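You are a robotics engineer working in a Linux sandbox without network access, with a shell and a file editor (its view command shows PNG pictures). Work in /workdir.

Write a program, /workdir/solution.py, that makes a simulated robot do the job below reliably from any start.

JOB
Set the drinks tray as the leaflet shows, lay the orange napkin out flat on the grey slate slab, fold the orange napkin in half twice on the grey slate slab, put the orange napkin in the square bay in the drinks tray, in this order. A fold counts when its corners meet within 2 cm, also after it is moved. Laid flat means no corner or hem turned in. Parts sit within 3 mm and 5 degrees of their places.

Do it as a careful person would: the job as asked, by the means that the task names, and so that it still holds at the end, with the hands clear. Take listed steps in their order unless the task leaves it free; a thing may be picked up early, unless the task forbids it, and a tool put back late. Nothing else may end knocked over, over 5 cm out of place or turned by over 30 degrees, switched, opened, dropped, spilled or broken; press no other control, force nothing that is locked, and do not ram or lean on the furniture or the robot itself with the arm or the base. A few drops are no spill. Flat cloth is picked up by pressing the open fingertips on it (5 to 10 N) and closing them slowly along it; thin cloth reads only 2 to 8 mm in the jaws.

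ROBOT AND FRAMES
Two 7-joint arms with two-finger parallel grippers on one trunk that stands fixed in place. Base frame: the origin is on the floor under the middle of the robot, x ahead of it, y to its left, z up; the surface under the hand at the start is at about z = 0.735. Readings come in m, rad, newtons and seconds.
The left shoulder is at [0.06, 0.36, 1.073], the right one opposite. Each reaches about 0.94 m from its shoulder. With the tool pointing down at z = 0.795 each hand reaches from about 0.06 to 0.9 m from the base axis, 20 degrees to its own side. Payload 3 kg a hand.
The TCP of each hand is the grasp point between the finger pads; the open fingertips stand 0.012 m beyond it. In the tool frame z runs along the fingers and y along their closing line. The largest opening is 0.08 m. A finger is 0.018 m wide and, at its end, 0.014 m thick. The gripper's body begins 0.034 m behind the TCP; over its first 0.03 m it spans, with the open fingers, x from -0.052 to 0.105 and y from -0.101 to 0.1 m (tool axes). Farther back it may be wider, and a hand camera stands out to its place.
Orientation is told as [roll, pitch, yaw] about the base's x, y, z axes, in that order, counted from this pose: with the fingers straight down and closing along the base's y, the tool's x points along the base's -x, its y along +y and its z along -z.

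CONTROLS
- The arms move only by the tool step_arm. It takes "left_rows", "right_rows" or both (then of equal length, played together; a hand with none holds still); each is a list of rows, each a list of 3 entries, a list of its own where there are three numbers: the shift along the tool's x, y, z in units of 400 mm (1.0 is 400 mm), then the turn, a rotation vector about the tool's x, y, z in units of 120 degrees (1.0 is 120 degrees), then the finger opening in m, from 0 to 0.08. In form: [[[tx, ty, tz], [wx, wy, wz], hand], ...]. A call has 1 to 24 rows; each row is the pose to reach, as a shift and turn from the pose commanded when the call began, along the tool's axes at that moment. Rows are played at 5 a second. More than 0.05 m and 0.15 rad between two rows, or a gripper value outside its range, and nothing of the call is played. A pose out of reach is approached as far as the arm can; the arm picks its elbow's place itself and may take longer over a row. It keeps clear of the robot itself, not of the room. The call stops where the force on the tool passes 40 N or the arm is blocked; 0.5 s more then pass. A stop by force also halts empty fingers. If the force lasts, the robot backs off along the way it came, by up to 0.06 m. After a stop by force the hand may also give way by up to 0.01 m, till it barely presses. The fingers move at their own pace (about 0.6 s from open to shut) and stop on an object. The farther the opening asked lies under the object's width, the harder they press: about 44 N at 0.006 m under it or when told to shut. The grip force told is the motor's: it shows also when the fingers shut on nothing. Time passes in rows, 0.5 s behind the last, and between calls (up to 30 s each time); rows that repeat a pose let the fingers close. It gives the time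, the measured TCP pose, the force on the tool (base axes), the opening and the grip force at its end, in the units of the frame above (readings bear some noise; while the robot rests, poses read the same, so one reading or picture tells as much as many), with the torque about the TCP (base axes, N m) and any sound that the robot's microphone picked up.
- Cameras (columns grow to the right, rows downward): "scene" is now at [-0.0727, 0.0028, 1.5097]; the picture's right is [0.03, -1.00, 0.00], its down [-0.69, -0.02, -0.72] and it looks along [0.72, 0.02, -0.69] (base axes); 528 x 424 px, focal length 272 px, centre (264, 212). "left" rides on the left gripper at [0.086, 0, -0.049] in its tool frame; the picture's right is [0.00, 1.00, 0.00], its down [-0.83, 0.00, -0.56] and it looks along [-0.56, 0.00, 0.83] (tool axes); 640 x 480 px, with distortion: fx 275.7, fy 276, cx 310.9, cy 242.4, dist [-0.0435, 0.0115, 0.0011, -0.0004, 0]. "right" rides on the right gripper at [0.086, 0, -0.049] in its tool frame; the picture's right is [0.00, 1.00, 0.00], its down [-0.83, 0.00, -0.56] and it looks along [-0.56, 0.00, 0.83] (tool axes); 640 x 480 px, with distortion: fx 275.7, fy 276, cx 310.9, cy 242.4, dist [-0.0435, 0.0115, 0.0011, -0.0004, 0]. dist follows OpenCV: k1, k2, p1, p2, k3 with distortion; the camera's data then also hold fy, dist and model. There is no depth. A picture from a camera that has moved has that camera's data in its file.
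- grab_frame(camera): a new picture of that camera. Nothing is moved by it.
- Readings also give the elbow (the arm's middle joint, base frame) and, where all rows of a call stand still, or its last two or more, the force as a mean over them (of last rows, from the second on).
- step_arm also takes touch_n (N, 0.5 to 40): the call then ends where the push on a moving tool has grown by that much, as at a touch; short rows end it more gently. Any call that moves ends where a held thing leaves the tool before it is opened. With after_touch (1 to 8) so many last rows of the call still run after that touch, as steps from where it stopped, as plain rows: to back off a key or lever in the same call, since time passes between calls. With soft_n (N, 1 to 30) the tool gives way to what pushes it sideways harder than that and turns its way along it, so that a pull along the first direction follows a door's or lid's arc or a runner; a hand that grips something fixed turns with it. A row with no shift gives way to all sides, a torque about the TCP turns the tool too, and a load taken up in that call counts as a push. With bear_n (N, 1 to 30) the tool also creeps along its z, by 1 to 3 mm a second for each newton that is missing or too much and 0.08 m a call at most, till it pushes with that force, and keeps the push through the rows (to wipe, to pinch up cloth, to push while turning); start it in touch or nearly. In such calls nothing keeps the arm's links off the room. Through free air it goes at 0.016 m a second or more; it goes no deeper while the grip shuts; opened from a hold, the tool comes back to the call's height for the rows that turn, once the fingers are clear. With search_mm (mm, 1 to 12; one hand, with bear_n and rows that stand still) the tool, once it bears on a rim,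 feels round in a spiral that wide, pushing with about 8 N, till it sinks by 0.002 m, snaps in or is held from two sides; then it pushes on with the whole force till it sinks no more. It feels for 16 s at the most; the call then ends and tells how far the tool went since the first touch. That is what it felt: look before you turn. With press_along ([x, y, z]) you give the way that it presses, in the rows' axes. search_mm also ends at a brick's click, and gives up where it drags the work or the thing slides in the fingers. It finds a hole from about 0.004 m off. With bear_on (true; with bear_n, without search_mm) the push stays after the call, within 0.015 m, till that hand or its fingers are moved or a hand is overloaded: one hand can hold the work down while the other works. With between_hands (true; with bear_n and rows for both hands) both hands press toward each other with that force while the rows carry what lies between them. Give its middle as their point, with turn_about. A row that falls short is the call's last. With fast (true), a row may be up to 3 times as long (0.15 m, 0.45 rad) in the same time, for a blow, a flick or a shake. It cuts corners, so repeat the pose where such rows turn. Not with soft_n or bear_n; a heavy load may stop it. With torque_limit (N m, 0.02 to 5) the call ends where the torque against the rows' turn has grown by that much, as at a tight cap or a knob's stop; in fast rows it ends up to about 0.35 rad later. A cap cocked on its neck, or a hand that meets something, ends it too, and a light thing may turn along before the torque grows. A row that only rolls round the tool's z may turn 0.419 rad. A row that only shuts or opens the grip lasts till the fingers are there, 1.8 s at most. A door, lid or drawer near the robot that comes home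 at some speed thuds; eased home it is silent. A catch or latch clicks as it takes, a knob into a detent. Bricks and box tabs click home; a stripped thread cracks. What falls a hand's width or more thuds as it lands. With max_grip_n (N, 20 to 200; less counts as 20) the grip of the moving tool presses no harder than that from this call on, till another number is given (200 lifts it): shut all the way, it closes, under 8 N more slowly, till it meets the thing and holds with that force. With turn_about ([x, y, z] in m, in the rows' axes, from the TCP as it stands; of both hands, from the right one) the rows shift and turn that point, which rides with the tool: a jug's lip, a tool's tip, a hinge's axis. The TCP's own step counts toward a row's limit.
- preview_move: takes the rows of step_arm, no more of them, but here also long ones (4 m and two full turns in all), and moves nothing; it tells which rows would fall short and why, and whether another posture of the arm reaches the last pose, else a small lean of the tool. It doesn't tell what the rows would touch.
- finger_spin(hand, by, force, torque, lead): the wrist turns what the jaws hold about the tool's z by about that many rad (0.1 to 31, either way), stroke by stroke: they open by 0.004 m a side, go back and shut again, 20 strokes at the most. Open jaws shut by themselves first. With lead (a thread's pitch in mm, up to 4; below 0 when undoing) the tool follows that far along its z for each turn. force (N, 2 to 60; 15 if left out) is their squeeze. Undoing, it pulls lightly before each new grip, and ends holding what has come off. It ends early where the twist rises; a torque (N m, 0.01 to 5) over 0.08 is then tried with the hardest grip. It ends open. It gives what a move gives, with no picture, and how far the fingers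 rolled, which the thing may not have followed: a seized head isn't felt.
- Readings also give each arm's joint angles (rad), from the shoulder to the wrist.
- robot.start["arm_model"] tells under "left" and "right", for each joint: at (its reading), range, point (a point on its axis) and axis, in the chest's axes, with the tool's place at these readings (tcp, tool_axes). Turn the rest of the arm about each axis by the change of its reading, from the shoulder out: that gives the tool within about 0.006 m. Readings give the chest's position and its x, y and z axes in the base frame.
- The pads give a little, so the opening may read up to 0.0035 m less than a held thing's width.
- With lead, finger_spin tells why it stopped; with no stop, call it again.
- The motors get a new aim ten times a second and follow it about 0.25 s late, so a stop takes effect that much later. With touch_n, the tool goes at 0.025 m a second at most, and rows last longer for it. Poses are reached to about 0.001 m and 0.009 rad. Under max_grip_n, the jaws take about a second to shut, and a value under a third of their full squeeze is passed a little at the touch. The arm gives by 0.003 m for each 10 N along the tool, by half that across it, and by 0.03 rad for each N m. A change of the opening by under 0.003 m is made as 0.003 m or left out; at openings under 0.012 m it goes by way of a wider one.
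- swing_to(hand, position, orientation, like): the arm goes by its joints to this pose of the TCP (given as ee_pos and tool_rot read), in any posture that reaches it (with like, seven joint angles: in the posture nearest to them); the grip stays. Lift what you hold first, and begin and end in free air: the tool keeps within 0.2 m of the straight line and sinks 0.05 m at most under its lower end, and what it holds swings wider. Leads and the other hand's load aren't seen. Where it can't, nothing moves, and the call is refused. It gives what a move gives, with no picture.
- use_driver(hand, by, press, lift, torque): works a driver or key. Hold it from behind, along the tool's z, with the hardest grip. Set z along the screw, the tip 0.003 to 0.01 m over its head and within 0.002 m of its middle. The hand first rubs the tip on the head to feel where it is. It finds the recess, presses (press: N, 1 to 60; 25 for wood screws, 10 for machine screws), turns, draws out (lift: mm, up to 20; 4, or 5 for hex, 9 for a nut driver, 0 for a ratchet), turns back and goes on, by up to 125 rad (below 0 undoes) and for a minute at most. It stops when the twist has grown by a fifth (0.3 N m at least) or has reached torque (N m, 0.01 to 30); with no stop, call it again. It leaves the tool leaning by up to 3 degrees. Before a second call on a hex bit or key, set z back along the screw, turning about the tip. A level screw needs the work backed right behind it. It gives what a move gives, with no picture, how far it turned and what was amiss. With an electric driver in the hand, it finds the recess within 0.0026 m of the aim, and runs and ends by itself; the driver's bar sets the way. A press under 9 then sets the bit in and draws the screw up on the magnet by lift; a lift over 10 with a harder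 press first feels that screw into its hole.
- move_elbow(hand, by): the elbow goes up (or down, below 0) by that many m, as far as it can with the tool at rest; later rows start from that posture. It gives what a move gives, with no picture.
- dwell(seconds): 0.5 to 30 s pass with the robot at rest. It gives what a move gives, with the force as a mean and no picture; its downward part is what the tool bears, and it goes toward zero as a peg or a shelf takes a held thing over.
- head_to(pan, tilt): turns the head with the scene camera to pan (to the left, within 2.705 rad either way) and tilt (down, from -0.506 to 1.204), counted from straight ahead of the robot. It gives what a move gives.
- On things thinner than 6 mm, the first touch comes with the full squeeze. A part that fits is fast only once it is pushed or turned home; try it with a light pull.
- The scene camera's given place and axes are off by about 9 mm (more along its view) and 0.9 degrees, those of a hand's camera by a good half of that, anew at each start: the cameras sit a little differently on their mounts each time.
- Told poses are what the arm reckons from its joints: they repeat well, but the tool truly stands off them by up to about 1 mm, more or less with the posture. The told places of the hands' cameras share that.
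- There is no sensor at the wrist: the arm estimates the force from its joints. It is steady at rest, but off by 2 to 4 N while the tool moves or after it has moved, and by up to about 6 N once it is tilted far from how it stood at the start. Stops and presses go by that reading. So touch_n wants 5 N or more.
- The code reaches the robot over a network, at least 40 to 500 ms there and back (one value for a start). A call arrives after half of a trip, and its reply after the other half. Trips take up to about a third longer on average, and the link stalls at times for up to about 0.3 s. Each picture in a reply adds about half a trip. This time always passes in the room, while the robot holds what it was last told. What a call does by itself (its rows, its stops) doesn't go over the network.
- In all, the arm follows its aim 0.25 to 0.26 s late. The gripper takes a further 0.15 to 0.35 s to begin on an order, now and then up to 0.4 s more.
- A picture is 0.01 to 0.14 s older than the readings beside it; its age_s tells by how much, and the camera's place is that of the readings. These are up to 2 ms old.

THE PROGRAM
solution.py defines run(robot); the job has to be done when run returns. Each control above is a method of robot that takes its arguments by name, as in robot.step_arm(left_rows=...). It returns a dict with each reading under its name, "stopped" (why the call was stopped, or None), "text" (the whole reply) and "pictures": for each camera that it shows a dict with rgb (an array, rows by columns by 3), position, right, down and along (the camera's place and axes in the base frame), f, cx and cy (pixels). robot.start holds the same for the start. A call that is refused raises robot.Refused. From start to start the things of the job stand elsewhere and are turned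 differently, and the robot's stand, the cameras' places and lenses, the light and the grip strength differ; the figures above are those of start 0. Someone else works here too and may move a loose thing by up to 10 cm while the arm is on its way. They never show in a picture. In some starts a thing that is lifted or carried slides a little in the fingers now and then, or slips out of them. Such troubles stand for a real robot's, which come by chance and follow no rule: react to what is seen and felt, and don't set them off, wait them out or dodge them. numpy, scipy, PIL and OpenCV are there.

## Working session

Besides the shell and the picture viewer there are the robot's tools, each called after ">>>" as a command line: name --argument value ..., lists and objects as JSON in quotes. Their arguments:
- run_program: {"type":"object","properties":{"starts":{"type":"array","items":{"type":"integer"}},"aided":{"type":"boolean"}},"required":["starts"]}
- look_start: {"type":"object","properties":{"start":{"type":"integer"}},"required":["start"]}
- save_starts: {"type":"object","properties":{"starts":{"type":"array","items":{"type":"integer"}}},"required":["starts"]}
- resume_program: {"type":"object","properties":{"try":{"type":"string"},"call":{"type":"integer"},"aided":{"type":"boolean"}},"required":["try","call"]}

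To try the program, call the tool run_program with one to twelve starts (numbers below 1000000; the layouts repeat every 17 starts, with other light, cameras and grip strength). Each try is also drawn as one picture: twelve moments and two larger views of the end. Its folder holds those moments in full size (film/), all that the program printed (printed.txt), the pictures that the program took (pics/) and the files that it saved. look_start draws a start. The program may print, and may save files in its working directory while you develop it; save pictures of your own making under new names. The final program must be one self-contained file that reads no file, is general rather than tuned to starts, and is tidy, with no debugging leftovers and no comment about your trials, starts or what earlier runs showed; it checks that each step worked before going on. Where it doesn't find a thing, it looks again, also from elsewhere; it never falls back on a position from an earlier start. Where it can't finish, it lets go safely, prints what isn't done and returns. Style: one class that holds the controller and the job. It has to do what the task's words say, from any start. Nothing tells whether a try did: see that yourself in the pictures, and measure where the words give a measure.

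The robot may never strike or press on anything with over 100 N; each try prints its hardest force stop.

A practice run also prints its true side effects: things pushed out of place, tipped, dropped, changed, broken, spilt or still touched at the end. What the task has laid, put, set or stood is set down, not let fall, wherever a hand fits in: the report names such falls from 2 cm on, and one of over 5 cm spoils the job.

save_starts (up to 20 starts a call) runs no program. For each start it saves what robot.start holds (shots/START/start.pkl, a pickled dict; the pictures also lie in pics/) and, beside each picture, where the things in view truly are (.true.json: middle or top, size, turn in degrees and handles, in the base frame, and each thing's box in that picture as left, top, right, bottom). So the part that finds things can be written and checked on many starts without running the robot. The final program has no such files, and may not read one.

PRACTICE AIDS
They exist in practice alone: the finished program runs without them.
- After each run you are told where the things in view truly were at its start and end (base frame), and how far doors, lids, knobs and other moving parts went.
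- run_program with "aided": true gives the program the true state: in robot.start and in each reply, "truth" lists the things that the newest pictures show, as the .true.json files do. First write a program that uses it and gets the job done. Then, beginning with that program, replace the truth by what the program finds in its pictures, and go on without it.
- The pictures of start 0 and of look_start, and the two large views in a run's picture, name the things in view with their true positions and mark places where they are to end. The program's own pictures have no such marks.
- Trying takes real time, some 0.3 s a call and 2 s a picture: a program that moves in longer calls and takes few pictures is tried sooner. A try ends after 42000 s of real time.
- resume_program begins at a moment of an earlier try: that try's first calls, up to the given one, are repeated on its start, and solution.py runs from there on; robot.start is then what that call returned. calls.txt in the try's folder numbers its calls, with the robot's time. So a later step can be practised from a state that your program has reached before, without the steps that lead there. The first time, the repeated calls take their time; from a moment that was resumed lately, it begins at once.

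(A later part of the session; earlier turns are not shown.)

View /workdir/runs/049_start150/film.png

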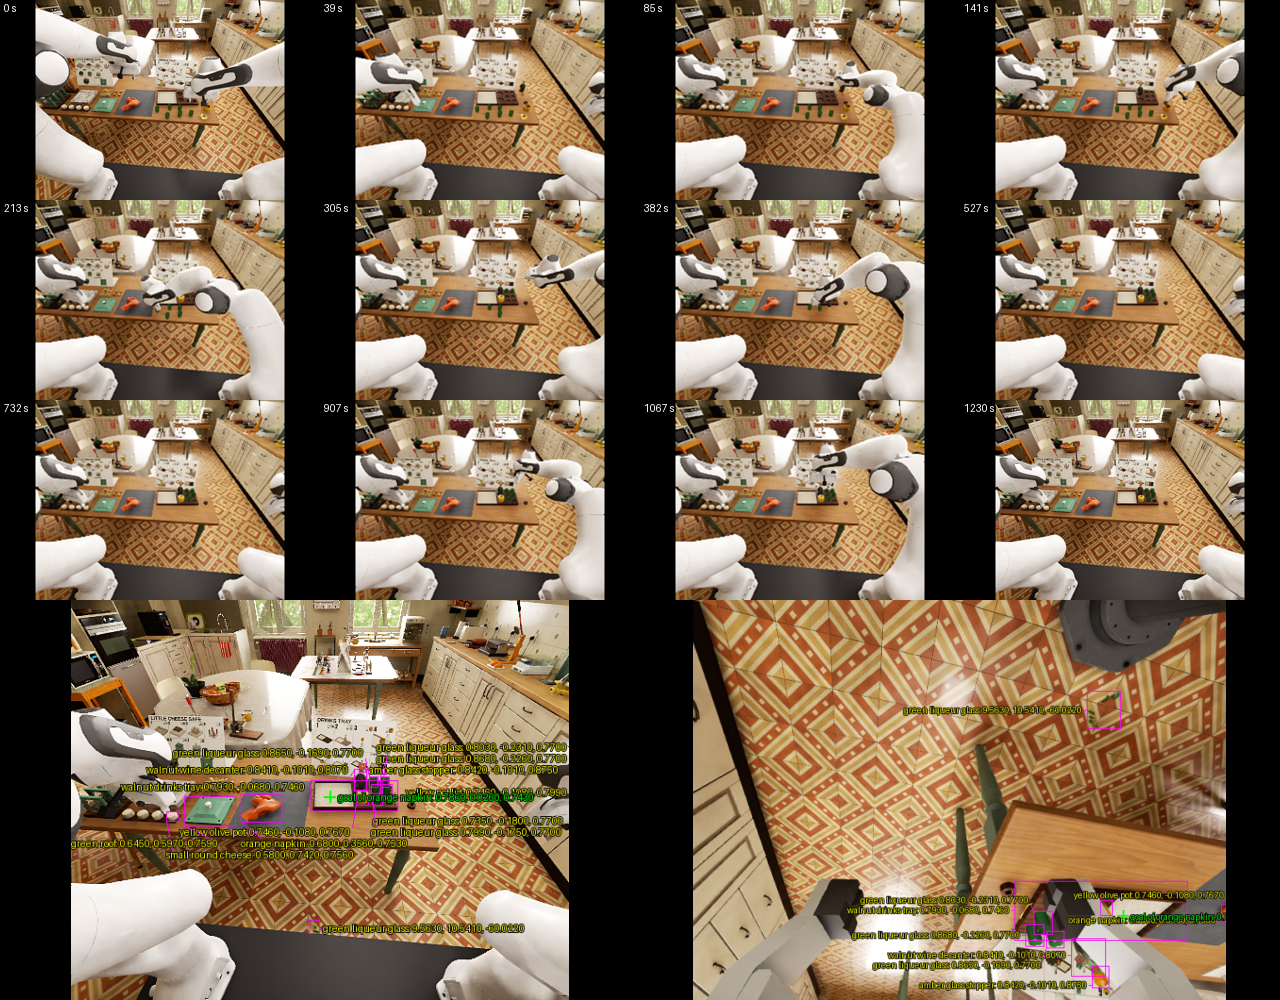

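```bash
cd /workdir; cat dev/p7_clothvision.py dev/p8_cloth.py
```

```text
    # -------------------------------------------------------- seeing the napkin

    def find_slab(self, view):
        """The slab's low and high corner: the grey patch, with the napkin on it, left of the tray."""
        places = self.grid((0.45, self.tray[1]), (1.0, self.tray[1] + 0.7), 0.002)
        colours, seen = self.plan_view(view, at(places, TABLE))
        red, yellow, light = self.tones(view, colours)
        grey = seen & (red > -0.25) & (red + yellow < 0.08) & (light < -0.2)
        grey = self.largest(ndimage.binary_opening(grey, np.ones((5, 5))))
        self.slab = np.array([[places[grey][:, k][order].item() for k, order in enumerate(ends)]
                              for ends in np.argsort(places[grey], axis=0)[[40, -40]]])
        border = self.grid(self.slab[0] + (-0.012, 0.03), (self.slab[0, 0] + 0.012, self.slab[1, 1] - 0.03), 0.0005)
        slope = ndimage.gaussian_filter(self.plan_view(view, at(border, TABLE))[0], (1.5, 4, 0), order=(1, 0, 0))
        self.slab[0, 0] = np.median(border[length(slope).argmax(axis=0), 0, 0])
        tray_end = self.on_tray(TRAY_HALF * np.array([(1, 1), (1, -1), (-1, 1), (-1, -1)]))[:, 1].max()
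        self.stage = np.array([self.slab[:, 0].mean(), (max(tray_end + 0.02, self.slab[0, 1]) + self.slab[1, 1]) / 2])
        beside = self.grid((self.slab[0, 0], self.slab[1, 1] + 0.028), self.slab[1] + (0.05, 0.2), 0.015).reshape(-1, 2)
        self.heap = np.concatenate([at(beside, TABLE + 0.01), at(beside, TABLE + 0.03), at(beside + (0, 0.07), TABLE + 0.05)])

    @property
    def edge(self):
        """How far ahead the table begins."""
        return self.slab[0, 0] - TABLE_MARGIN

    @staticmethod
    def largest(mask):
        labels, count = ndimage.label(mask)
        return labels == 1 + np.bincount(labels.ravel(), minlength=2)[1:].argmax()

    def in_bay(self, points, margin=0.0):
        return np.all(np.abs(self.in_tray(points) - BAY_MIDDLE) < BAY_HALF - margin, axis=-1)

    def see_napkin(self, view, height=TABLE + 0.002, area=None):
        """The napkin's outline, anticlockwise in steps of 2 mm."""
        low, high = self.slab + [[0.003 - TABLE_MARGIN, -0.14], [0.06, 0.1]] if area is None else area
        places = self.grid(low, high, 0.001)
        colours, seen = self.plan_view(view, at(places, height))
        red, yellow, light = self.tones(view, colours)
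        plain = np.all((places > self.slab[0] + 0.005) & (places < self.slab[1] - 0.005), axis=-1)
        plain &= np.any(np.abs(self.in_tray(places)) > TRAY_HALF + [0.03, 0.015], axis=-1)
        shining = plain & (red > 0.08) & (light > -0.1)
        plain |= self.in_bay(places, 0.005)
        orange = shining | np.where(plain, red > 0.25, ((red > 0.56) | (red > yellow + 0.24)) & (light > -0.55))
        mask = ndimage.binary_fill_holes(self.largest(ndimage.binary_opening(orange & seen, np.ones((3, 3)))))
        if mask.sum() < 3000:
            return None
        contour = max(cv2.findContours(mask.T.astype(np.uint8), cv2.RETR_EXTERNAL, cv2.CHAIN_APPROX_NONE)[0], key=len)[::-1, 0]
        contour = low + 0.001 * ndimage.gaussian_filter1d(contour.astype(float), 1.5, axis=0, mode="wrap")
        run = np.append(0.0, np.cumsum(length(np.diff(contour, axis=0))))
        outline = np.column_stack([np.interp(np.arange(0, run[-1], 0.002), run, values) for values in contour.T])
        napkin = SimpleNamespace(outline=outline, share=1e-6 * mask.sum() / NAPKIN ** 2, centre=places[mask].mean(axis=0),
                                 corners=self.outline_corners(outline), points=self.quadrilateral(outline))
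        napkin.sides = np.roll(napkin.points, -1, axis=0) - napkin.points
        napkin.whole = np.array([self.is_whole(outline, self.corner_near(napkin, point)) for point in napkin.points])
        return napkin

    @staticmethod
    def straight_run(points):
        """Direction and length of the straight stretch with which a piece of outline begins."""
        for count in range(8, len(points)):
            way = unit(points[count] - points[2])
            if np.abs((points[2:count] - points[2]) @ across(way)).max() > 0.0015 + 0.00004 * count:
                break
        return unit(points[min(count - 1, 20)] - points[2]), 0.002 * (count - 1)

    def corner_at(self, outline, index):
        """A point of the outline with the two edges that leave it."""
        around = np.roll(outline, -index, axis=0)
        ways, runs = zip(self.straight_run(around), self.straight_run(np.roll(around[::-1], 1, axis=0)))
        return SimpleNamespace(index=index, point=around[0], ways=np.array(ways), runs=np.array(runs))

    def outline_corners(self, outline):
        """The outline's sharp points."""
        turn = wrap(bearing(np.roll(outline, -10, axis=0) - outline) - bearing(outline - np.roll(outline, 10, axis=0)))
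        corners = []
        for index in np.flatnonzero((turn == ndimage.maximum_filter1d(turn, 15, mode="wrap")) & (turn > 0.7)):
            piece = outline.take(index + np.arange(-10, 11), axis=0, mode="wrap")
            corners.append(self.corner_at(outline, index + np.argmax(piece[5:-5] @ across(piece[0] - piece[-1])) - 5))
        return corners

    def corner_near(self, napkin, point, reach=0.015):
        return min((c for c in napkin.corners if length(c.point - point) < reach), key=lambda c: length(c.point - point), default=None)

    @staticmethod
    def quadrilateral(outline):
        """The four points of an outline that enclose the most, anticlockwise from the near right one."""
        diagonals = heading(np.radians(cv2.minAreaRect(outline.astype(np.float32))[2] + np.arange(45, 360, 90)))
        points = outline[np.argmax(outline @ diagonals.T, axis=0)]
        for k in list(range(4)) * 2:
            points[k] = outline[np.argmax(outline @ across(points[k - 1] - points[k - 3]))]
        return np.roll(points, -points.sum(axis=1).argmin(), axis=0)

    @staticmethod
    def is_whole(outline, corner):
        """Whether two straight hems run right up to this point and meet there squarely."""
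        if corner is None:
            return False
        around = np.roll(outline, -corner.index, axis=0)
        starts, ways = around[[9, -9]], unit(around[[24, -24]] - around[[9, -9]])
        return abs(ways[0] @ ways[1]) < 0.26 and np.abs(np.sum((corner.point - starts) * across(ways), axis=1)).max() < 0.008

    @staticmethod
    def stagger(napkin, k):
        """How far apart the outermost tips of the layers lie at a corner of the folded napkin."""
        near = napkin.outline[length(napkin.outline - napkin.points[k]) < 0.05]
        ways = unit([napkin.sides[k - 1] - napkin.sides[k - 3], napkin.sides[k - 2] - napkin.sides[k]])
        return length(np.subtract(*near[np.argmax(near @ (ways + 0.35 * ways[::-1]).T, axis=0)]))

    def hanging_share(self):
        """How much of the napkin's face the head sees hanging between the hands."""
        view, (x, right, top), left = self.look("scene"), self.pose("right")[0], self.pose("left")[0][1]
        places = np.insert(self.grid((right - 0.05, top - 0.3), (left + 0.05, top), 0.004), 0, x, axis=-1)
        return self.largest(self.tones(view, self.plan_view(view, places)[0])[0] > 0.56).sum() * (0.004 / NAPKIN) ** 2

    @staticmethod
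    def depth_in(napkin, point):
        return cv2.pointPolygonTest(napkin.outline.astype(np.float32), point.tolist(), True)
    # ------------------------------------------------------ handling the napkin

    def reaching(self, hand, position, yaw):
        """The pose at this place that leans away from the shoulder no more than the reach calls for."""
        about = np.cross(unit(at(position - self.shoulder[hand], 0.0)), UP)
        axes = rotation(np.arange(0, 1.1, 0.01)[:, None] * about) @ attitude(yaw)
        return position, axes[np.argmax(np.minimum(self.spare_reach(hand, position, axes), 0.008))]

    def on_cloth(self, spot):
        return at(spot, ON_CLOTH + (TRAY_FLOOR - TABLE) * self.in_bay(spot))

    def footing(self, hand, spot, yaws, opening=0.044, height=0.0):
        """Tool axes that set both fingertips on this spot with room round the hand, or None."""
        yaws = [yaw for yaw in yaws if abs(wrap(yaw - self.easy_yaw(hand, at(spot, TABLE)))) < 2.7]
        if not yaws or (not height and spot[0] < self.edge + 0.005):
            return None
        axes = Rotation.from_euler("yz", list(itertools.product(LEANS, yaws))).as_matrix() @ FINGERS_DOWN
        positions = np.tile(self.on_cloth(spot) + height * UP, (len(axes), 1))
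        fits = np.minimum(self.spare_reach(hand, positions + 0.02 * UP, axes), self.clearance(hand, positions, axes, opening, self.obstacles())) > 0.007
        return axes[fits.argmax()] if fits.any() else None

    def either_way(self, hand, spot, yaw):
        easy = self.easy_yaw(hand, at(spot, TABLE))
        return sorted((yaw, yaw + np.pi), key=lambda angle: abs(wrap(angle - easy)))

    def check_arrival(self, hand, position):
        if length(self.pose(hand)[0] - position) > 0.012:
            raise Mishap(f"the {hand} hand did not get to its place")

    @staticmethod
    def check_room(hand, axes):
        if axes is None:
            raise Mishap(f"the {hand} hand has no room at the napkin")

    def hover(self, hand, spot, axes, opening=0.044, height=0.08):
        self.check_room(hand, axes)
        self.travel(hand, at(spot, TABLE + height), axes, opening)
        self.check_arrival(hand, at(spot, TABLE + height))

    def touch_down(self, hand, spot, axes):
        self.move(hand, self.on_cloth(spot) + 0.016 * UP, axes, step=0.012)
        self.move(hand, self.on_cloth(spot) - 0.0135 * UP, axes, step=0.005, touch_n=6)
        self.check_arrival(hand, self.on_cloth(spot))

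    def pinch(self, hand, spot, axes):
        """Press the open fingertips on the cloth and close them slowly along it."""
        self.check_room(hand, axes)
        self.touch_down(hand, spot, axes)
        for _ in range(3):
            openings = [min(self.width(hand), 0.08), *np.arange(min(self.width(hand), 0.08), 0.004, -0.005), 0.0, 0.0]
            if not self.fingers(hand, openings, bear_n=7, press_along=(-UP @ axes).tolist(), max_grip_n=20):
                break
        self.fingers(hand, [0.0])
        self.pinching.add(hand)
        self.check_pinches()

    def check_pinches(self):
        for hand in self.pinching:
            if self.width(hand) < THINNEST:
                raise Mishap(f"the napkin is not in the {hand} hand")

    def carry(self, routes, step=0.02):
        """Take the napkin through stops of (spot, height over the table, yaw), as many for each hand, easing in and out."""
        stops = {hand: np.array([(*self.pose(hand)[0], self.yaw_of(hand))] + [(*spot, TABLE + height, yaw) for spot, height, yaw in route])
                 for hand, route in routes.items()}
        run = np.append(0.0, np.cumsum(np.max([length(np.diff(stop, axis=0) * (1, 1, 1, 0.2)) for stop in stops.values()], axis=0)))
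        count = np.arange(1, int(run[-1] / step) + 5)
        speeds = np.minimum(np.minimum(count, count[::-1]), 4)
        rows = {hand: np.column_stack([np.interp(run[-1] * np.cumsum(speeds) / speeds.sum(), run, values) for values in stop.T])
                for hand, stop in stops.items()}
        self.together({hand: [self.reaching(hand, row[:3], row[3]) for row in rows[hand]] for hand in rows})
        self.check_pinches()
        for hand, stop in stops.items():
            self.check_arrival(hand, stop[-1, :3])

    def lay(self, ends, way, drop, run_up, step=0.02):
        """Bring the hanging napkin in on a gentle slope, so that its lower end trails, and lay it down up to the given stops."""
        routes = {hand: [(spot - (drop + run_up) * way, drop + 0.03, yaw), (spot - (drop - 0.025) * way, drop - 0.025, yaw), (spot, height, yaw)]
                  for hand, (spot, height, yaw) in ends.items()}
        self.carry({hand: route[:1] for hand, route in routes.items()})
        self.carry({hand: route[1:] for hand, route in routes.items()}, step)

    def yaw_of(self, hand):
        return self.lean_and_twist(hand, *self.pose(hand))[1]

    def release(self, hands):
        self.play({hand: [(self.pose(hand)[0] + lift * UP, self.pose(hand)[1], 0.04) for lift in (0, 0, 0, 0, 0.01, 0.025, 0.04, 0.06)]
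                   for hand in hands})
        self.pinching -= set(hands)

    def put_down(self):
        """Lower whatever the hands still have of the napkin over the slab, and let go of it."""
        self.pinching = {hand for hand in self.pinching if self.width(hand) >= THINNEST}
        if "left" in self.pinching and self.pose("left")[0][2] > TABLE + 0.16:
            self.pinching.discard("right")
        for hand in [hand for hand in HANDS if hand not in self.pinching]:
            self.release([hand])
            if hand == "right" or self.pinching:
                self.park(hand)
        if self.pinching:
            spots = {hand: np.maximum(self.pose(hand)[0][:2], (self.edge + 0.06, -np.inf)) for hand in self.pinching}
            height = max(TABLE + 0.04, *(self.pose(hand)[0][2] for hand in spots))
            if len(spots) == 1 and height > TABLE + 0.06 and all(spot[1] > self.slab[0, 1] - 0.05 or spot[0] < self.edge + 0.11 for spot in spots.values()):
                spots = {hand: self.stage if hand == "left" else self.right_place() for hand in spots}
            self.together({hand: [self.reaching(hand, at(spot, z), self.yaw_of(hand)) for z in (height, TABLE + 0.035)]
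                           for hand, spot in spots.items()}, step=0.02)
            self.release(spots)

    def drag(self, start, end, yaw, turn=0.0, opening=0.07):
        """Press the left fingertips on the napkin, and slide and turn it."""
        easy = self.easy_yaw("left", at(start, TABLE))
        yaw = easy - turn / 2 + wrap(yaw - easy + turn / 2, np.pi)
        shares = np.linspace(0, 1, 2 + int(abs(turn) / 0.8))
        spots = start + shares[:, None] * (end - start)
        for first in self.either_way("left", start, yaw) if abs(turn) < 0.8 else [yaw]:
            route = [self.footing("left", spot, [first + share * turn], opening) for spot, share in zip(spots, shares)]
            if all(axes is not None for axes in route):
                break
        else:
            raise Mishap("the left hand has no room to slide the napkin")
        self.hover("left", start, route[0], opening)
        self.touch_down("left", start, route[0])
        self.through("left", list(zip(at(spots, self.pose("left")[0][2]), route)), step=0.008, bear_n=4, press_along=(-UP @ route[0]).tolist())
        self.move("left", self.pose("left")[0] + 0.05 * UP, step=0.015)

    def view_from_above(self, spot):
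        self.make_room_for("left")
        axes = attitude(0.0, 0.39)
        self.travel("left", *self.within_reach("left", at(spot, TABLE + 0.33) - axes @ EYE, axes), 0.08)
        return self.look("left")

    def survey_napkin(self):
        for shift in ((-0.03, 0.0), (-0.06, -0.12), (-0.06, 0.1)):
< truncated lines 252-281 >
...dle):
        """What there is of the napkin round a place in the bay or beside the slab."""
        area = np.maximum(middle - 0.15, (self.edge + 0.004, -np.inf)), middle + 0.15
        return self.see_napkin(self.look_down(hand, middle), self.on_cloth(middle)[2] - 0.008, area)

    def corner_below(self, hand, point, reach):
        """The napkin's corner at this point, as the hand hovering over it sees it now."""
        napkin = self.see_napkin(self.look(hand))
        if not napkin or length(napkin.outline - point).min() > reach:
            raise Mishap("the napkin no longer lies where it was seen")
        return self.corner_near(napkin, point, reach) or self.corner_at(napkin.outline, length(napkin.outline - point).argmin())

    # ----------------------------------------------------- spreading the napkin

    def right_place(self):
        """Where the right hand holds the napkin's near right corner."""
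        return np.array([self.slab[0, 0] + 0.08, self.stage[1] - 0.125])

    def corner_grip(self, hand, point, side, inset=0.0):
        """Where and how to take a corner so that a hem, at best that towards the other hand, stands uncreased between the pads."""
        top = -SIDE[hand] * across(side)
        for (along, inward), turn in itertools.product(((top, side), (side, top)), (0.0, 0.3, -0.3)):
            spot = point + INSET * along + inset * inward
            axes = self.footing(hand, spot, [bearing(along) + turn])
            if axes is not None:
                break
        return spot, axes

    def pinch_corner(self, hand, point, side, reach=0.03):
        for inset in (0.003, 0.006, 0.012):
            self.hover(hand, *self.corner_grip(hand, point, side))
            point = self.corner_below(hand, point, reach).point
            with contextlib.suppress(Mishap):
                return self.pinch(hand, *self.corner_grip(hand, point, side, inset))
            self.release([hand])
            self.check_pinches()
        raise Mishap(f"the {hand} hand does not get hold of the napkin's corner")

    def hem_grips(self, napkin, inset):
        """Grips some way along the edges that leave the corners, the best first."""
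        grips = []
        for corner, k in itertools.product(napkin.corners, (0, 1)):
            run = np.clip(corner.runs[k] - 0.025, 0.025, 0.065)
            index = corner.index + (1 - 2 * k) * int(run / 0.002)
            before, point, after = napkin.outline.take([index - 6, index, index + 6], axis=0, mode="wrap")
            spot = point + inset * across(unit(after - before))
            axes = self.footing("left", spot, self.either_way("left", spot, bearing(after - before)))
            merit = (min(corner.runs[k], 0.13) + min(corner.runs[1 - k], 0.05)) * (1 + self.is_whole(napkin.outline, corner))
            if axes is not None:
                grips.append((merit, spot, axes))
        return [grip[1:] for grip in sorted(grips, key=lambda grip: -grip[0])]

    def outermost(self, napkin, measure):
        """The corner that lies farthest out by this measure, be it a blunt one."""
        if not napkin:
            raise Mishap("the napkin is not where it was laid")
        reach = measure(napkin.outline)
        reach[[corner.index % len(reach) for corner in napkin.corners]] += 0.025
        return self.corner_at(napkin.outline, reach.argmax())

    def trail(self):
        """Let the napkin hang from the left hand and lay it down so that its lowest corner lies before the right hand."""
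        goal = bend = self.right_place() - (0.035, 0.03)
        for _ in range(4):
            end = bend + (0.05, 0.27)
            self.make_room_for("left")
            self.carry({"left": [((self.pose("left")[0][:2] + self.stage) / 2, 0.3, self.yaw_of("left")), (bend + (0.02, 0.1), 0.39, 0.0),
                                 (bend - (0, 0.25), 0.37, 0.0)]}, 0.035)
            self.carry({"left": [(bend, 0.24, 0.0), (end, 0.05, -0.4)]})
            self.travel("right", at(goal - (0, 0.03), TABLE + 0.19), attitude(ABREAST["right"]), 0.08)
            tip = self.outermost(self.see_napkin(self.look("right")), lambda points: length(points - end))
            if length(tip.point - end) < 0.22:
                self.release(["left"])
                self.make_room_for("left")
                self.pinch_corner("left", tip.point, tip.ways[1])
            elif self.corner_grip("right", tip.point, tip.ways[0])[1] is None:
                bend = goal + np.clip(bend - tip.point, -0.03, (0.03, 0.0))
            else:
                return tip
        raise Mishap("no corner of the napkin came within the right hand's reach")

    def hang(self, spot, angle, most, yaws):
        """Lift the napkin with both hands, the right one over the spot, and part them till it is taut."""
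        spots = {hand: self.pose(hand)[0][:2] for hand in HANDS}
        span = min(length(spots["left"] - spots["right"]), most)
        ends = {"left": spot + span * heading(angle), "right": spot}
        self.carry({hand: [(spots[hand], 0.14, self.yaw_of(hand)), (ends[hand], 0.29, yaws[hand])] for hand in HANDS})
        self.move("left", at(spot + (most + 0.002) * heading(angle), TABLE + 0.29), step=0.004, touch_n=6)
        self.check_pinches()
        return length(self.pose("left")[0] - self.pose("right")[0]) - 0.004

    def leave_to_right_hand(self):
        """Let go with the left hand and look with it at the napkin, which the right one still holds."""
        self.release(["left"])
        axes = attitude(ABREAST["left"], 0.39)
        self.travel("left", at(self.stage + (-0.07, 0.12), TABLE + 0.3) - axes @ EYE, axes, 0.08)
        return self.see_napkin(self.look("left"))

    def first_grip(self, napkin, choice, top_only, folded):
        """Spot, axes and opening for picking the napkin up; a narrow pinch takes only the top layer."""
        inset, opening = (0.024, 0.032) if top_only or folded else (0.017, 0.044)
        grips = self.hem_grips(napkin, inset)[:5] or [(napkin.centre, self.footing("left", napkin.centre, YAWS[::6]))]
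        if folded:
            side = unit(napkin.sides[1])
            spot = napkin.points[2] - 0.06 * side + (inset + 0.004) * across(side)
            grips = [(spot, self.footing("left", spot, self.either_way("left", spot, bearing(side))))]
        return *grips[choice % len(grips)], opening

    def take_next_corner(self):
        """Lay the napkin down aslant and take the corner that trails with the left hand; tells whether that is next to the right hand's."""
        place, yaws = self.right_place(), {"left": self.yaw_of("left"), "right": ABREAST["right"]}
        span = self.hang(place + (-0.07, 0.04), 1.0, 0.34, yaws)
        slant = min(np.clip(np.arccos(min(NAPKIN / (span + 0.035), 1.0)), 0.4, 0.75) + 0.2,
                    np.arcsin(min((self.slab[1, 1] - 0.065 - place[1]) / span, 1.0)))
        self.lay({"left": (place + span * heading(slant), 0.03, yaws["left"]), "right": (place, 0.035, yaws["right"])},
                 heading(slant + 0.15 - np.pi / 2), 0.19, 0.06)
        corner = self.outermost(self.leave_to_right_hand(), lambda points: points @ heading(slant + 1.75) - (length(points - place) < 0.14))
        apart = place - corner.point
        if length(apart) < 0.175:
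            self.release(["right"])
            self.make_room_for("left")
        else:
            self.carry({"right": [(corner.point + max(length(apart), 0.2) * unit(apart), 0.03, bearing(-apart))]})
        self.pinch_corner("left", corner.point, corner.ways[1], 0.05)
        return 0.175 <= length(apart) < 0.31

    def open_out(self, spot, axes, opening):
        """Pick the napkin up here, and go from corner to corner till two neighbouring ones are in the hands."""
        self.hover("left", spot, axes, opening)
        self.pinch("left", spot, axes)
        for _ in range(4):
            if "right" not in self.pinching:
                tip = self.trail()
                self.pinch_corner("right", tip.point, tip.ways[0])
            if self.take_next_corner():
                return
        raise Mishap("no two neighbouring corners of the napkin came to light")

    def take_near_corners(self, napkin):
        along = unit(napkin.sides[3])
        self.hover("left", napkin.points[3] - 0.1 * along, attitude(ABREAST["left"]), height=0.16)
        self.pinch_corner("right", napkin.points[0], across(along))
        self.pinch_corner("left", napkin.points[3], across(along), 0.04)

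    def lay_out(self):
        """Hang the napkin from two corners and lay it down, if it hangs open with those over the table's edge, where they uncurl."""
        span = self.hang(self.stage - (0.06, 0.117), np.pi / 2, NAPKIN - 0.022, ABREAST)
        hangs_open = any(self.hanging_share() > 0.56 for _ in range(4))
        shoulder = self.shoulder["right"]
        middle = self.stage[1] - 0.025 * ramp(self.stage[1] - shoulder[1], 0.7, 0.745)
        lanes = {hand: middle + SIDE[hand] * span / 2 for hand in HANDS}
        far = shoulder[0] + np.sqrt(0.925 ** 2 - (lanes["right"] - shoulder[1]) ** 2)
        near, height, drop = (np.clip(far - 0.3, self.edge - 0.055, self.edge - 0.045), 0.012, 0.255) if hangs_open else (self.edge + 0.06, 0.035, 0.21)
        self.lay({hand: (np.array([near, lanes[hand]]), height, ABREAST[hand]) for hand in HANDS}, HEMS[3], drop, min(far - near - drop, 0.1))
        napkin = self.leave_to_right_hand()
        if hangs_open and (not napkin or napkin.share < 0.42):
            self.carry({"right": [(self.pose("right")[0][:2], 0.38, ABREAST["right"])]})
            raise Mishap("too little of the napkin lies on the table to let go of it")
        self.release(["right"])

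    def draw_hem(self, napkin, k, goal):
        """Slide the napkin by one hem till that lies square with its middle at the goal."""
        side = unit(napkin.sides[k])
        starts = np.linspace(napkin.points[k] + napkin.sides[k] / 2 + 0.035 * across(side), napkin.centre, 8)
        start = max(starts, key=lambda point: min(0.012, *(self.depth_in(napkin, point + off * side) for off in (-0.04, 0.04))))
        turn = np.clip(wrap(bearing(across(HEMS[k])) - bearing(side)), -0.5, 0.5)
        self.drag(start, goal - 0.035 * HEMS[k] + start - starts[0], bearing(across(side)), turn)

    def stroke(self, spot, way, stops, opening):
        """Pass the left fingertips over the cloth through stops of (distance from the spot along this way, height), if there is room."""
        axes = self.footing("left", spot + stops[-1][0] * way, self.either_way("left", spot, bearing(way)), opening)
        if axes is not None:
            self.make_room_for("left")
            self.hover("left", spot + stops[0][0] * way, axes, opening, 0.06)
            lowest = TABLE + np.abs(axes[2, [2, 0]]) @ FINGER[0][:2]
            self.through("left", [(at(spot + ahead * way, lowest + up), axes) for ahead, up in stops], step=0.008)
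        return axes is not None

    def wipe_corners(self, napkin):
        """Stroke outwards over the corners that do not show whole, along a hem where room is short, and press them flat."""
        frame = cv2.boxPoints(cv2.minAreaRect(napkin.outline.astype(np.float32))).astype(float)
        stops = (-0.06, 0.016), (-0.05, 0.005), (0.01, 0.004), *[(0.019, 0.001)] * 5, (0.025, 0.04)
        for point in napkin.points[~napkin.whole]:
            corner = frame[length(frame - point).argmin()]
            outward = bearing(corner - frame.mean(axis=0))
            for turn, inset in ((0.0, 0.03), (0.45, 0.027), (-0.45, 0.027), (0.8, 0.025), (-0.8, 0.025), (0.0, 0.045)):
                if self.stroke(corner - inset * heading(outward), heading(outward + turn), stops, 0.004):
                    break

    def hang_over_edge(self, napkin):
        """Turn a corner that is tucked under out over the table's edge, which opens it as the napkin is drawn back."""
        askew = bearing(napkin.sides[0] - napkin.sides[2])
        turn = np.pi / 2 * (0, -1, 1, 0)[napkin.whole.argmin()] - askew
        self.drag(napkin.points.mean(axis=0), np.array([self.edge + 0.075, self.stage[1] + 0.01]), askew, turn, 0.08)

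    def lies_flat(self, napkin):
        on_slab = np.all((napkin.points > self.slab[0]) & (napkin.points < self.slab[1]))
        shortfall = NAPKIN - length(napkin.sides).min() + 0.008 * np.sum(~napkin.whole)
        return on_slab and napkin.share > 0.985 and shortfall < 0.012

    def spread_napkin(self, folded):
        """Open the napkin, lay it down and draw it smooth, as often as it takes to see it lie flat."""
        goals = (self.stage[0] - 0.015, self.folding_lane(NAPKIN)) + NAPKIN / 2 * HEMS
        drawn = wiped = combed = smoothed = laid = opened = failed = 0
        while self.state["time_s"] < PATIENCE:
            try:
                napkin = self.find_napkin()
                if self.lies_flat(napkin) and (wiped or napkin.whole.all()):
                    return napkin
                near_hem = napkin.whole[[0, 3]].all() and abs(length(napkin.sides[3]) - NAPKIN + 0.005) < 0.02
                if napkin.outline[:, 0].min() < self.edge + (0.035 if napkin.share > 0.85 else 0.008) and napkin.share > 0.35 and not drawn:
                    drawn += 1
                    self.draw_hem(napkin, 1, goals[1])
                elif not napkin.whole.all() and napkin.share > 0.88 and not wiped:
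                    wiped += 1
                    self.wipe_corners(napkin)
                elif not napkin.whole.all() and napkin.share > 0.9 and combed < 2:
                    drawn, wiped, combed = 0, 0, combed + 1
                    self.hang_over_edge(napkin)
                elif napkin.whole.all() and napkin.share > 0.7 + 0.07 * smoothed and smoothed < 4:
                    smoothed += 1
                    k = np.sum((goals - napkin.points - napkin.sides / 2) * HEMS, axis=1).argmax()
                    self.draw_hem(napkin, k, goals[k] + 0.008 * HEMS[k])
                elif (near_hem and (opened or not folded) or napkin.share > 0.92) and laid < 2:
                    laid += 1
                    if self.corner_grip("right", napkin.points[0] + (0.01, 0), across(unit(napkin.sides[3])))[1] is None:
                        self.draw_hem(napkin, 3, goals[3] + 0.02 * HEMS[3])
                        continue
                    drawn = wiped = combed = smoothed = 0
                    self.take_near_corners(napkin)
                    self.lay_out()
                else:
                    drawn = wiped = combed = smoothed = laid = 0
                    grip = self.first_grip(napkin, opened * (napkin.share > 0.7) + failed // 2, failed % 2, folded and not opened)
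                    opened += 1
                    self.open_out(*grip)
                    self.lay_out()
                failed = 0
            except Mishap as mishap:
                self.note(mishap)
                failed += 1
                self.put_down()
        raise Unfinished("the napkin does not lie flat")
```

```bash
cd /workdir; cat dev/p9_fold.py; sed -n '/^INIT/,$p' runs/049_start149/log.txt | cut -c1-210 | head -80
```

```text
    # ------------------------------------------- folding and stowing the napkin

    @staticmethod
    def tip_pose(hand, spot, height, tilt, apart=0.0, turn=0.0):
        """The pose with the fingertips here, the jaws closing fore and aft, and the fingers tilted to point ahead."""
        axes = rotation(turn * UP) @ rotation([0.0, -tilt, 0.0]) @ attitude(ABREAST[hand], -apart)
        return at(spot, TABLE + height) - FINGER[0][0] * axes[:, 2], axes

    def folding_pose(self, hand, spot, height, apart, turn=0.0):
        """The pose as upright and as near to this height as the reach and the room allow, and its tilt."""
        tilts = np.arange(0.0, 0.9, 0.02)
        positions, axes = map(np.array, zip(*(self.tip_pose(hand, spot, height + 0.015 * tilt, tilt, apart, turn) for tilt in tilts)))
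        positions[:, 2] = np.maximum(positions[:, 2], TABLE + 0.006 - (axes[:, 2] @ HAND_CORNERS.T).min(axis=1))
        room = self.clearance(hand, positions, axes, 0.02, self.obstacles())
        best = np.argmax(5 * np.minimum(room, 0.005) + np.minimum(self.spare_reach(hand, positions, axes), 0.003))
        return self.within_reach(hand, positions[best], axes[best]), tilts[best]

    def slide_out(self, napkin, lane, overhang):
        """Draw the near hem out over the table's edge; gives its two corners."""
        self.draw_hem(napkin, 3, np.array([self.edge - overhang, lane]))
        depths, napkin = length(napkin.sides[[0, 2]]), self.survey_napkin()
        ends = napkin.outline[napkin.outline[:, 0] < self.edge + 0.045, 1]
        hems = napkin.points[[1, 2], 0] - depths
        self.note((hems, self.edge))
        if len(ends) < 4 or np.abs(hems - self.edge + overhang).max() > 0.012:
            raise Mishap("the napkin's hem does not lie along the table's edge")
        hems = (hems + self.edge - overhang) / 2
        return {"right": np.array([hems[0], ends.min() + 0.002]), "left": np.array([hems[1], ends.max() - 0.003])}

    def scoop(self, lanes, strokes, apart):
        """Raise a finger of each hand under the overhanging hem and close on it, which takes all layers.

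        Then each hand in turn strokes the hem out to its corner while the other one holds it.
        """
        crowded = np.ptp(list(lanes.values())) < 0.15

        def pose(hand, back, height, aside, opening=0.08):
            lean = apart[hand] + 10 * crowded * max(-aside, 0.0)
            ahead, up = (-back, height) + opening / 2 * heading(SCOOP_TILT) + FINGER[0][1] * lean * across(heading(SCOOP_TILT))
            return self.tip_pose(hand, (self.edge + ahead, lanes[hand] + SIDE[hand] * aside), up, SCOOP_TILT, lean)

        def close(hand, asides, openings):
            path = [(*pose(hand, 0.002, 0.005, aside, w), max(w - 0.004, min(openings))) for aside, w in np.broadcast(asides, openings)]
            self.play({hand: path}, max_grip_n=20)
            if not min(openings):
                self.play({hand: path[-1:]})
                self.pinching.add(hand)
                self.check_pinches()

        self.make_room_for(next(iter(lanes)))
        for hand in lanes:
            position, axes = pose(hand, 0.05, 0.13, 0.05)
            upright = position + 0.06 * UP, attitude(ABREAST[hand])
            if not self.swing_arm(hand, *upright, EDGE_POSTURES[hand][0]):
                self.travel(hand, *upright)
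                self.swing_arm(hand, *upright, EDGE_POSTURES[hand][0])
            self.swing_arm(hand, position, axes, EDGE_POSTURES[hand][1])
            self.through(hand, [pose(hand, 0.045, height, 0.05) for height in (0.06, -0.027)], 0.08, 0.025)
        for hand in reversed(lanes):
            for stops, step in ((((0.045, -0.027),), 0.02), (((0.002, -0.027), (0.002, -0.027), (0.002, 0.004)), 0.006)):
                self.through(hand, [pose(hand, *stop, -strokes[hand]) for stop in stops], step=step)
                self.check_arrival(hand, pose(hand, *stops[-1], -strokes[hand])[0])
            close(hand, -strokes[hand], np.linspace(0.08, 0.008 if self.pinching else 0.0, 20))
        for hand in [hand for hand in lanes if strokes[hand]]:
            if hand in self.pinching:
                close(hand, -strokes[hand], [0.008])
            close(hand, np.arange(-strokes[hand], 0.001, 0.005), [0.008])
            close(hand, 0.0, [0.004, 0.0])
        self.rel('shut')
        if max(self.width(hand) for hand in lanes) > THICKEST:
            raise Mishap("the hem stands crosswise in the jaws")

    def take_hem(self, napkin, lane, insets, strokes, apart):
        """Get the near hem into the hands, each so far in from the corner named for it; gives the corners and the hands' lanes."""
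        depth = length(napkin.sides[0])
        for overhang in OVERHANGS:
            try:
                corners = self.slide_out(napkin, lane, overhang)
                lanes = {hand: corners[side][1] - SIDE[side] * inset for hand, (side, inset) in insets.items()}
                self.scoop(lanes, strokes, apart)
                return corners, lanes
            except Mishap as mishap:
                self.note(mishap)
                self.release(insets)
                self.draw_hem(self.survey_napkin(), 1, np.array([self.slab[0, 0] + 0.015 + depth, lane]))
                napkin = self.survey_napkin()
                if abs(length(napkin.sides[[0, 2]]) - depth).max() > 0.012:
                    break
        raise Mishap("the hands do not get hold of the napkin's hem")

    def far_corner(self, hand, point):
        """The corner near this point where the far hem of the lying half meets its side."""
        napkin = self.see_napkin(self.look(hand), TABLE + 0.004)
        ahead, out = ((napkin.outline - point) * (1, SIDE[hand])).T if napkin else np.zeros((2, 0))
        side = out[(np.abs(ahead + 0.04) < 0.018) & (np.abs(out) < 0.045)]
        end = ahead[(np.abs(out - np.median(side) + 0.035) < 0.025) & (np.abs(ahead) < 0.045)] if len(side) else []
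        if len(end) < 5:
            raise Mishap("the napkin has not followed the hands")
        return point + (np.median(end), SIDE[hand] * np.median(side))

    def folding_lane(self, width):
        """Where the middle of a napkin this wide has to lie for the right hand to fold it most upright."""
        lanes = np.arange(self.slab[0, 1] + 0.02 + width / 2, self.slab[1, 1] - 0.012 - width / 2, 0.007)
        return min(lanes, key=lambda lane: 0.1 * abs(lane - self.stage[1]) + sum(
            self.folding_pose("right", (self.slab[0, 0] + ahead, lane - width / 2 + 0.013), 0.009, 0.24)[1] for ahead in (0.115, 0.125, 0.145)))

    def fold(self, napkin, width, strokes, apart, allowance):
        """Take the near corners over to the far ones."""
        lane = self.folding_lane(width)
        corners, lanes = self.take_hem(napkin, lane, {hand: (hand, INSET) for hand in HANDS}, strokes, apart)
        spare = {hand: self.edge - corners[hand][0] + 0.006 for hand in HANDS}

        def go(spots, stops, step, turn=0.0):
            routes = {hand: [self.folding_pose(hand, spot + ahead * heading(turn), height, apart[hand], turn)[0] for ahead, height in stops]
                      for hand, spot in spots.items()}
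            self.together(routes, step)

        far, shift = self.slab[0, 0] + 0.008 + NAPKIN / 2, lane - width / 2 - corners["right"][1]
        spots = {hand: np.array([far - NAPKIN + spare[hand], lanes[hand] + shift]) for hand in HANDS}
        go(spots, ((0.055, 0.025), (0.0, 0.025), (0.04, 0.074), (0.111, 0.103)), 0.012)
        self.check_pinches()
        goals = {hand: self.far_corner(hand, np.array([far, corners[hand][1] + shift])) for hand in HANDS}
        self.rel('apex', [])
        line = unit(goals["left"] - goals["right"])
        spots = {hand: goals[hand] - SIDE[hand] * INSET * line + spare[hand] * across(line) + allowance[hand] for hand in HANDS}
        go(spots, ((-0.05, 0.063), (-0.02, 0.03), (0.0, 0.009)), 0.008, bearing(-across(line)))
        self.rel('down')
        self.play({hand: [(*self.pose(hand), 0.02)] * 3 for hand in HANDS})
        self.pinching.clear()
        go(spots, ((0.01, 0.01), (0.02, 0.01), (0.03, 0.01), (0.02, 0.06)), 0.008, bearing(-across(line)))
        layers = 0.003 + 0.0025 * NAPKIN / width
        self.stroke((goals["left"] + goals["right"]) / 2, HEMS[1], ((-0.045, 0.016), (-0.022, 0.014), *[(-0.005, layers)] * 2, (0.0, 0.04)), 0.07)
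        return self.check_folded(self.survey_napkin(), width, (2,) if width < NAPKIN else (1, 2))

    def check_folded(self, napkin, width, corners=()):
        """A layer that sticks out or is turned in shows in the outline's size or shape."""
        excess = length(napkin.sides[:3]) - (NAPKIN / 2, width, NAPKIN / 2)
        frame = napkin.points.astype(np.float32)
        bulge = max(abs(cv2.pointPolygonTest(frame, point.tolist(), True)) for point in napkin.outline)
        self.note((excess, round(bulge, 4), [round(self.stagger(napkin, k), 4) for k in corners]))
        if excess.max() > 0.017 or excess.min() < -0.02 or bulge > 0.016 or any(self.stagger(napkin, k) > 0.0195 for k in corners):
            raise Mishap("the napkin's corners do not meet")
        return napkin

    def turn_napkin(self, napkin, turn, goal):
        """Press on the folded napkin's middle, turn it, and slide it to lie square at the goal."""
        place = np.array([goal[0], self.stage[1]])
        for _ in range(4):
            middle, askew = napkin.points.mean(axis=0), bearing(across(napkin.sides[3] - napkin.sides[1]) + napkin.sides[0] - napkin.sides[2])
            if not turn and abs(askew) < 0.15 and length(middle - goal) < 0.02:
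                return napkin
            self.drag(middle, place, askew + np.pi / 2 * (length(napkin.sides[0]) > 0.2), turn - askew, 0.08)
            napkin, place, turn = self.survey_napkin(), goal, 0.0
        raise Mishap("the napkin does not follow the fingers")

    def find_bay(self, hand):
        """The middle of the bay, for which the tray is looked for anew if it has been moved."""
        if not self.tray_stays(self.look_down(hand, self.on_tray(BAY_MIDDLE)), 0.7):
            self.find_tray(hand)
        return self.on_tray(BAY_MIDDLE)

    def stow(self, napkin):
        """Take the folded napkin by its four hems, near the corners, and lay it in the bay."""
        hand = "left" if self.on_tray(BAY_MIDDLE)[1] > self.tray[1] else "right"
        bay, turn = self.find_bay(hand), wrap(self.tray[2] + np.pi / 2, np.pi)
        lane = min(self.stage[1], self.shoulder[hand][1] + 0.655)
        napkin = self.turn_napkin(napkin, np.pi, np.array([self.slab[0, 0] + 0.09, lane]))
        corners, lanes = self.take_hem(napkin, lane, {hand: ("right", 0.045)}, {hand: 0.0}, {hand: 0.0})
        lane = lanes[hand]
        middle = bay + (lane - (corners["left"][1] + corners["right"][1]) / 2) * across(heading(turn))

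        def over_bay(ahead, height, tilt=SCOOP_TILT):
            return self.within_reach(hand, *self.tip_pose(hand, middle + ahead * heading(turn), height, tilt, 0.0, turn))

        for route, step in (([self.tip_pose(hand, (self.edge + 0.06, lane), 0.14, SCOOP_TILT)], 0.012),
                            ([self.tip_pose(hand, (self.edge + 0.07, middle[1]), 0.15, SCOOP_TILT), over_bay(0.05, 0.155), over_bay(0.075, 0.14)], 0.02),
                            ([over_bay(0.04, 0.112), over_bay(-0.005, 0.075), over_bay(-0.046, 0.027, 0.5)], 0.01)):
            self.through(hand, route, step=step)
            self.rel('stow', ['scene', hand])
            self.check_pinches()
            self.check_arrival(hand, route[-1][0])
        self.fingers(hand, [0.02] * 3)
        self.pinching.clear()
        self.through(hand, [over_bay(-0.086, 0.067, 0.5)], step=0.008)
        napkin = self.see_round(hand, self.find_bay(hand))
        if not napkin or not self.in_bay(self.check_folded(napkin, NAPKIN / 2).outline, -0.004).all():
            raise Mishap("the napkin does not lie within the bay")

    # ------------------------------------------------------------------ the job

    def serve_napkin(self):
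        """Spread, fold and stow the napkin, beginning anew if a step spoils it."""
        self.find_slab(self.view_from_above(np.array([0.69, self.tray[1] + 0.37])))
        while self.state["time_s"] < PATIENCE:
            try:
                folded, self.steps_done = self.steps_done > 1, 1
                napkin = self.spread_napkin(folded)
                self.steps_done = 2
                napkin = self.fold(napkin, **FIRST_FOLD)
                napkin = self.turn_napkin(napkin, np.pi / 2, np.array([self.slab[0, 0] + 0.15, self.folding_lane(NAPKIN / 2)]))
                napkin = self.fold(napkin, **SECOND_FOLD)
                self.steps_done = 3
                self.stow(napkin)
                return
            except Mishap as mishap:
                self.note(mishap)
                self.put_down()
        raise Unfinished("the napkin does not stay folded")

    def free_hands(self):
        """Lower what the hands hold till it touches, let go of it and bring them clear."""
        if self.pinching:
            self.put_down()
        for hand in HANDS:
            if self.held[hand]:
                part = self.carried(hand)
                for spot in self.halfway_spots(part, 0.04)[:1]:
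                    self.bring(hand, self.pose(hand)[0] + spot - part.foot + 0.04 * UP, self.pose(hand)[1])
                self.move(hand, at(self.pose(hand)[0], TABLE), step=0.005, touch_n=6)
                self.let_go(hand, self.carried(hand))
        for hand in sorted(HANDS, key=lambda hand: -self.pose(hand)[0][0]):
            self.park(hand)

    def run(self):
        try:
            self.set_tray()
            self.serve_napkin()
        except (Unfinished, self.robot.Refused) as trouble:
            print(f"Not done: {', '.join(STEPS[self.steps_done:])} ({trouble})")
        finally:
            with contextlib.suppress(self.robot.Refused):
                self.free_hands()
INIT [0.539  0.0473 0.896  0.3773] [0.7175 0.2463] 594.1
SHOT 82 top 596.9 open 0.36 top 0.789 [[772, 239, 1], [773, 151, 18], [736, 153, 5], [659, 297, 2]] sides [127.  90.  39. 163.]
NAP 0.39 [0 0 0 1] [114 147 173 143]
DO open_out 82 596.9
  !left [ 0.5  0.  14.2] 606.0 668.2 [0.7141, 0.2617, 0.7492] [-0.002, -0.002, -0.349] [0.0, 0.2, -0.1] 0.044 0.1 stopped in row 6 (left hand): the force on the tool changed by as much []
pinch 611.6 687.0 [0.715, 0.2611, 0.7489] [0.007, -0.005, -0.342] [-0.4, 1.6, 7.3] 0.002 17.0  []
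SHOT 83 mid 634.4 open 0.55 top 0.789 [[602, 239, 1], [653, 88, 1], [474, 210, -20], [592, 382, 22]] sides [145. 159. 218. 213.]
OUT t 274~3
SHOT 84 low 640.1 open 0.55 top 0.789 [[602, 239, 1], [653, 88, 1], [474, 210, -20], [592, 382, 22]] sides [145. 159. 218. 213.]
  !right [ 0.3 -0.  15.1] 644.6 803.9 [0.6394, 0.0958, 0.7501] [-0.005, 0.185, 2.825] [0.5, -1.0, 1.7] 0.044 0.0 stopped in row 5 (right hand): the force on the tool changed by as muc []
pinch 649.7 822.4 [0.6396, 0.0974, 0.7502] [0.0, 0.18, 2.829] [3.3, 0.1, 7.7] 0.0018 17.1  []
SPAN 0.334
SHOT 85 mid 678.7 open 0.75 top 0.77 [[846, 115, 1], [616, 110, 22], [615, 264, 3], [855, 358, 1]] sides [243. 231. 155. 258.]
L0.70
OUT c 141~1
SHOT 86 low 695.1 open 0.78 top 0.77 [[846, 115, 1], [591, 106, 7], [615, 264, 3], [855, 358, 1]] sides [243. 255. 160. 258.]
  !left [ 0.5  0.8 14.3] 699.6 953.8 [0.6283, 0.2569, 0.7493] [0.0, -0.007, -0.791] [-0.1, -1.4, -0.1] 0.042 0.1 stopped in row 5 (left hand): the force on the tool changed by as much []
pinch 706.6 975.4 [0.6295, 0.2566, 0.7488] [0.0, -0.012, -0.787] [-1.3, 0.4, 6.9] 0.0018 16.6  []
SHOT 87 mid 731.4 open 0.47 top 0.784 [[678, 14, 1], [513, 173, 7], [626, 364, 48], [553, 145, 1]] sides [181. 229. 226. 236.]
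OUT t 347~2
SHOT 88 low 737.8 open 0.47 top 0.784 [[678, 14, 1], [513, 173, 7], [626, 364, 48], [553, 145, 1]] sides [181. 229. 226. 236.]
pinch 737.8 1074.0 [0.665, 0.0243, 0.8148] [-0.007, 0.33, 2.779] [1.5, -1.6, -0.1] 0.0432 0.0  []
SHOT 89 low 743.4 open 0.47 top 0.784 [[678, 14, 1], [513, 173, 7], [626, 364, 48], [553, 145, 1]] sides [181. 229. 226. 236.]
pinch 743.4 1091.6 [0.665, 0.0245, 0.8151] [0.004, 0.3, 2.782] [2.2, -0.6, -0.1] 0.0442 0.0  []
SHOT 90 low 749.4 open 0.47 top 0.784 [[678, 14, 1], [513, 173, 7], [626, 364, 48], [553, 145, 1]] sides [181. 229. 226. 236.]
pinch 749.4 1107.3 [0.665, 0.0261, 0.8159] [0.004, 0.3, 2.78] [2.2, -1.3, 1.3] 0.0442 0.0  []
MISHAP the right hand does not get hold of the napkin's corner ['f', 'open_out', 'pinch_corner'] 753.1
SHOT 91 top 771.4 open 0.48 top 0.758 [[678, 14, 1], [513, 172, 7], [639, 379, 6], [553, 145, 1]] sides [181. 229. 242. 249.]
NAP 0.49 [1 0 0 0] [229 162 208 242]
DO draw_hem 91 771.4
  !left [ 0.6 -0.1 14.5] 780.1 1168.1 [0.6425, 0.1396, 0.7495] [-0.002, 0.0, -0.093] [-0.8, -0.5, 1.3] 0.0703 0.0 stopped in row 5 (left hand): the force on the tool changed by as much []
SHOT 92 top 792.9 open 0.41 top 0.769 [[810, 158, 4], [663, 248, 6], [656, 402, 8], [712, 225, 1]] sides [119. 172. 154. 186.]
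NAP 0.43 [1 0 0 0] [190 179 166 167]
DO open_out 92 792.9
  !left [ 0.5 -0.3 14.3] 805.9 1210.5 [0.6898, 0.3077, 0.7493] [0.002, 0.002, -1.798] [-1.1, -1.8, 1.3] 0.045 0.1 stopped in row 6 (left hand): the force on the tool changed by as much []
pinch 811.2 1231.7 [0.69, 0.308, 0.7492] [0.004, -0.005, -1.794] [-0.2, -1.3, 6.9] 0.002 16.7  []
SHOT 93 mid 837.8 open 0.61 top 0.791 [[722, 148, 1], [672, 325, 38], [610, 205, 3], [492, 129, -46]] sides [236. 188. 140. 149.]
OUT t 261~21
SHOT 94 low 844.5 open 0.61 top 0.791 [[722, 148, 1], [672, 325, 38], [610, 205, 3], [493, 129, -46]] sides [235. 188. 140. 148.]
  !right [ 0.3  0.3 13.7] 850.6 1369.4 [0.5162, 0.144, 0.7487] [0.0, 0.0, 1.625] [0.8, 0.9, 1.6] 0.045 0.1 stopped in row 5 (right hand): the force on the tool changed by as muc []
pinch 856.3 1385.6 [0.5125, 0.1457, 0.7496] [0.005, -0.005, 1.632] [-6.2, 0.0, 9.0] 0.007 16.5  []
  !left [-25.5 -41.6  -1.1] 864.6 1413.1 [0.7083, 0.4075, 1.0239] [-0.005, 0.003, -0.401] [-3.0, -4.5, -1.5] 0.002 16.7 stopped in row 14 (left hand): the force on the tool changed by as muc []
SPAN 0.287
SHOT 95 mid 881.1 open 0.52 top 0.773 [[621, 275, 1], [823, 245, 23], [639, 367, 1], [568, 122, 2]] sides [162. 205. 222. 255.]
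L0.58
OUT c 244~1
SHOT 96 low 888.4 open 0.52 top 0.773 [[621, 274, 1], [823, 244, 22], [639, 367, 1], [568, 121, 2]] sides [162. 205. 222. 256.]
  !left [ 0.8  0.3 14.2] 893.0 1503.0 [0.6383, 0.3522, 0.7492] [0.0, 0.005, -1.939] [0.8, -1.1, -0.9] 0.0452 0.1 stopped in row 6 (left hand): the force on the tool changed by as much []
pinch 898.5 1521.0 [0.6388, 0.352, 0.749] [0.002, -0.002, -1.939] [-0.8, -1.3, 7.5] 0.002 17.2  []
DO lay_out 96 898.5
SPAN 0.236
SHOT 97 hang 904.7 open 0.1 top 1.027 [[653, 100, 90], [676, 337, 44], [657, 379, 276], [645, 137, 221]] sides [136. 243. 237. 248.]
H0.73
SHOT 98 mid 922.9 open 0.71 top 0.747 [[641, 85, 1], [689, 342, 6], [514, 362, -76], [455, 115, -57]] sides [197. 261. 194. 255.]
L0.58
SWING left True [0.38 0.56 1.03] True [-0.58 -0.48  0.03  2.66  0.01  0.95 -0.8 ] [ 0. -0.  0.] None
SHOT 99 top 943.8 open 0.39 top 0.03 [[493, 58, -734], [569, 280, -721], [560, 384, -729], [492, 169, -734]] sides [111. 235. 105. 226.]
SHOT 100 top 946.9 open 0.39 top 0.03 [[493, 58, -734], [569, 280, -721], [560, 384, -729], [492, 169, -734]] sides [111. 235. 105. 226.]
SHOT 101 top 950.5 open 0.39 top 0.03 [[493, 58, -734], [569, 280, -721], [560, 384, -729], [492, 169, -734]] sides [111. 235. 105. 226.]
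SHOT 102 bay 961.2 open 0.39 top 0.03 [[493, 58, -734], [569, 280, -721], [560, 384, -729], [492, 169, -734]] sides [111. 235. 105. 226.]
SHOT 103 bay 972.8 open 0.39 top 0.03 [[493, 58, -734], [569, 280, -721], [560, 384, -729], [492, 169, -734]] sides [111. 235. 105. 226.]
SHOT 104 bay 983.7 open 0.39 top 0.03 [[493, 58, -734], [569, 280, -721], [560, 384, -729], [492, 169, -734]] sides [111. 235. 105. 226.]
Not done: lay the napkin out flat, fold the napkin twice, put the napkin in the bay (the napkin is nowhere within reach)
END
```

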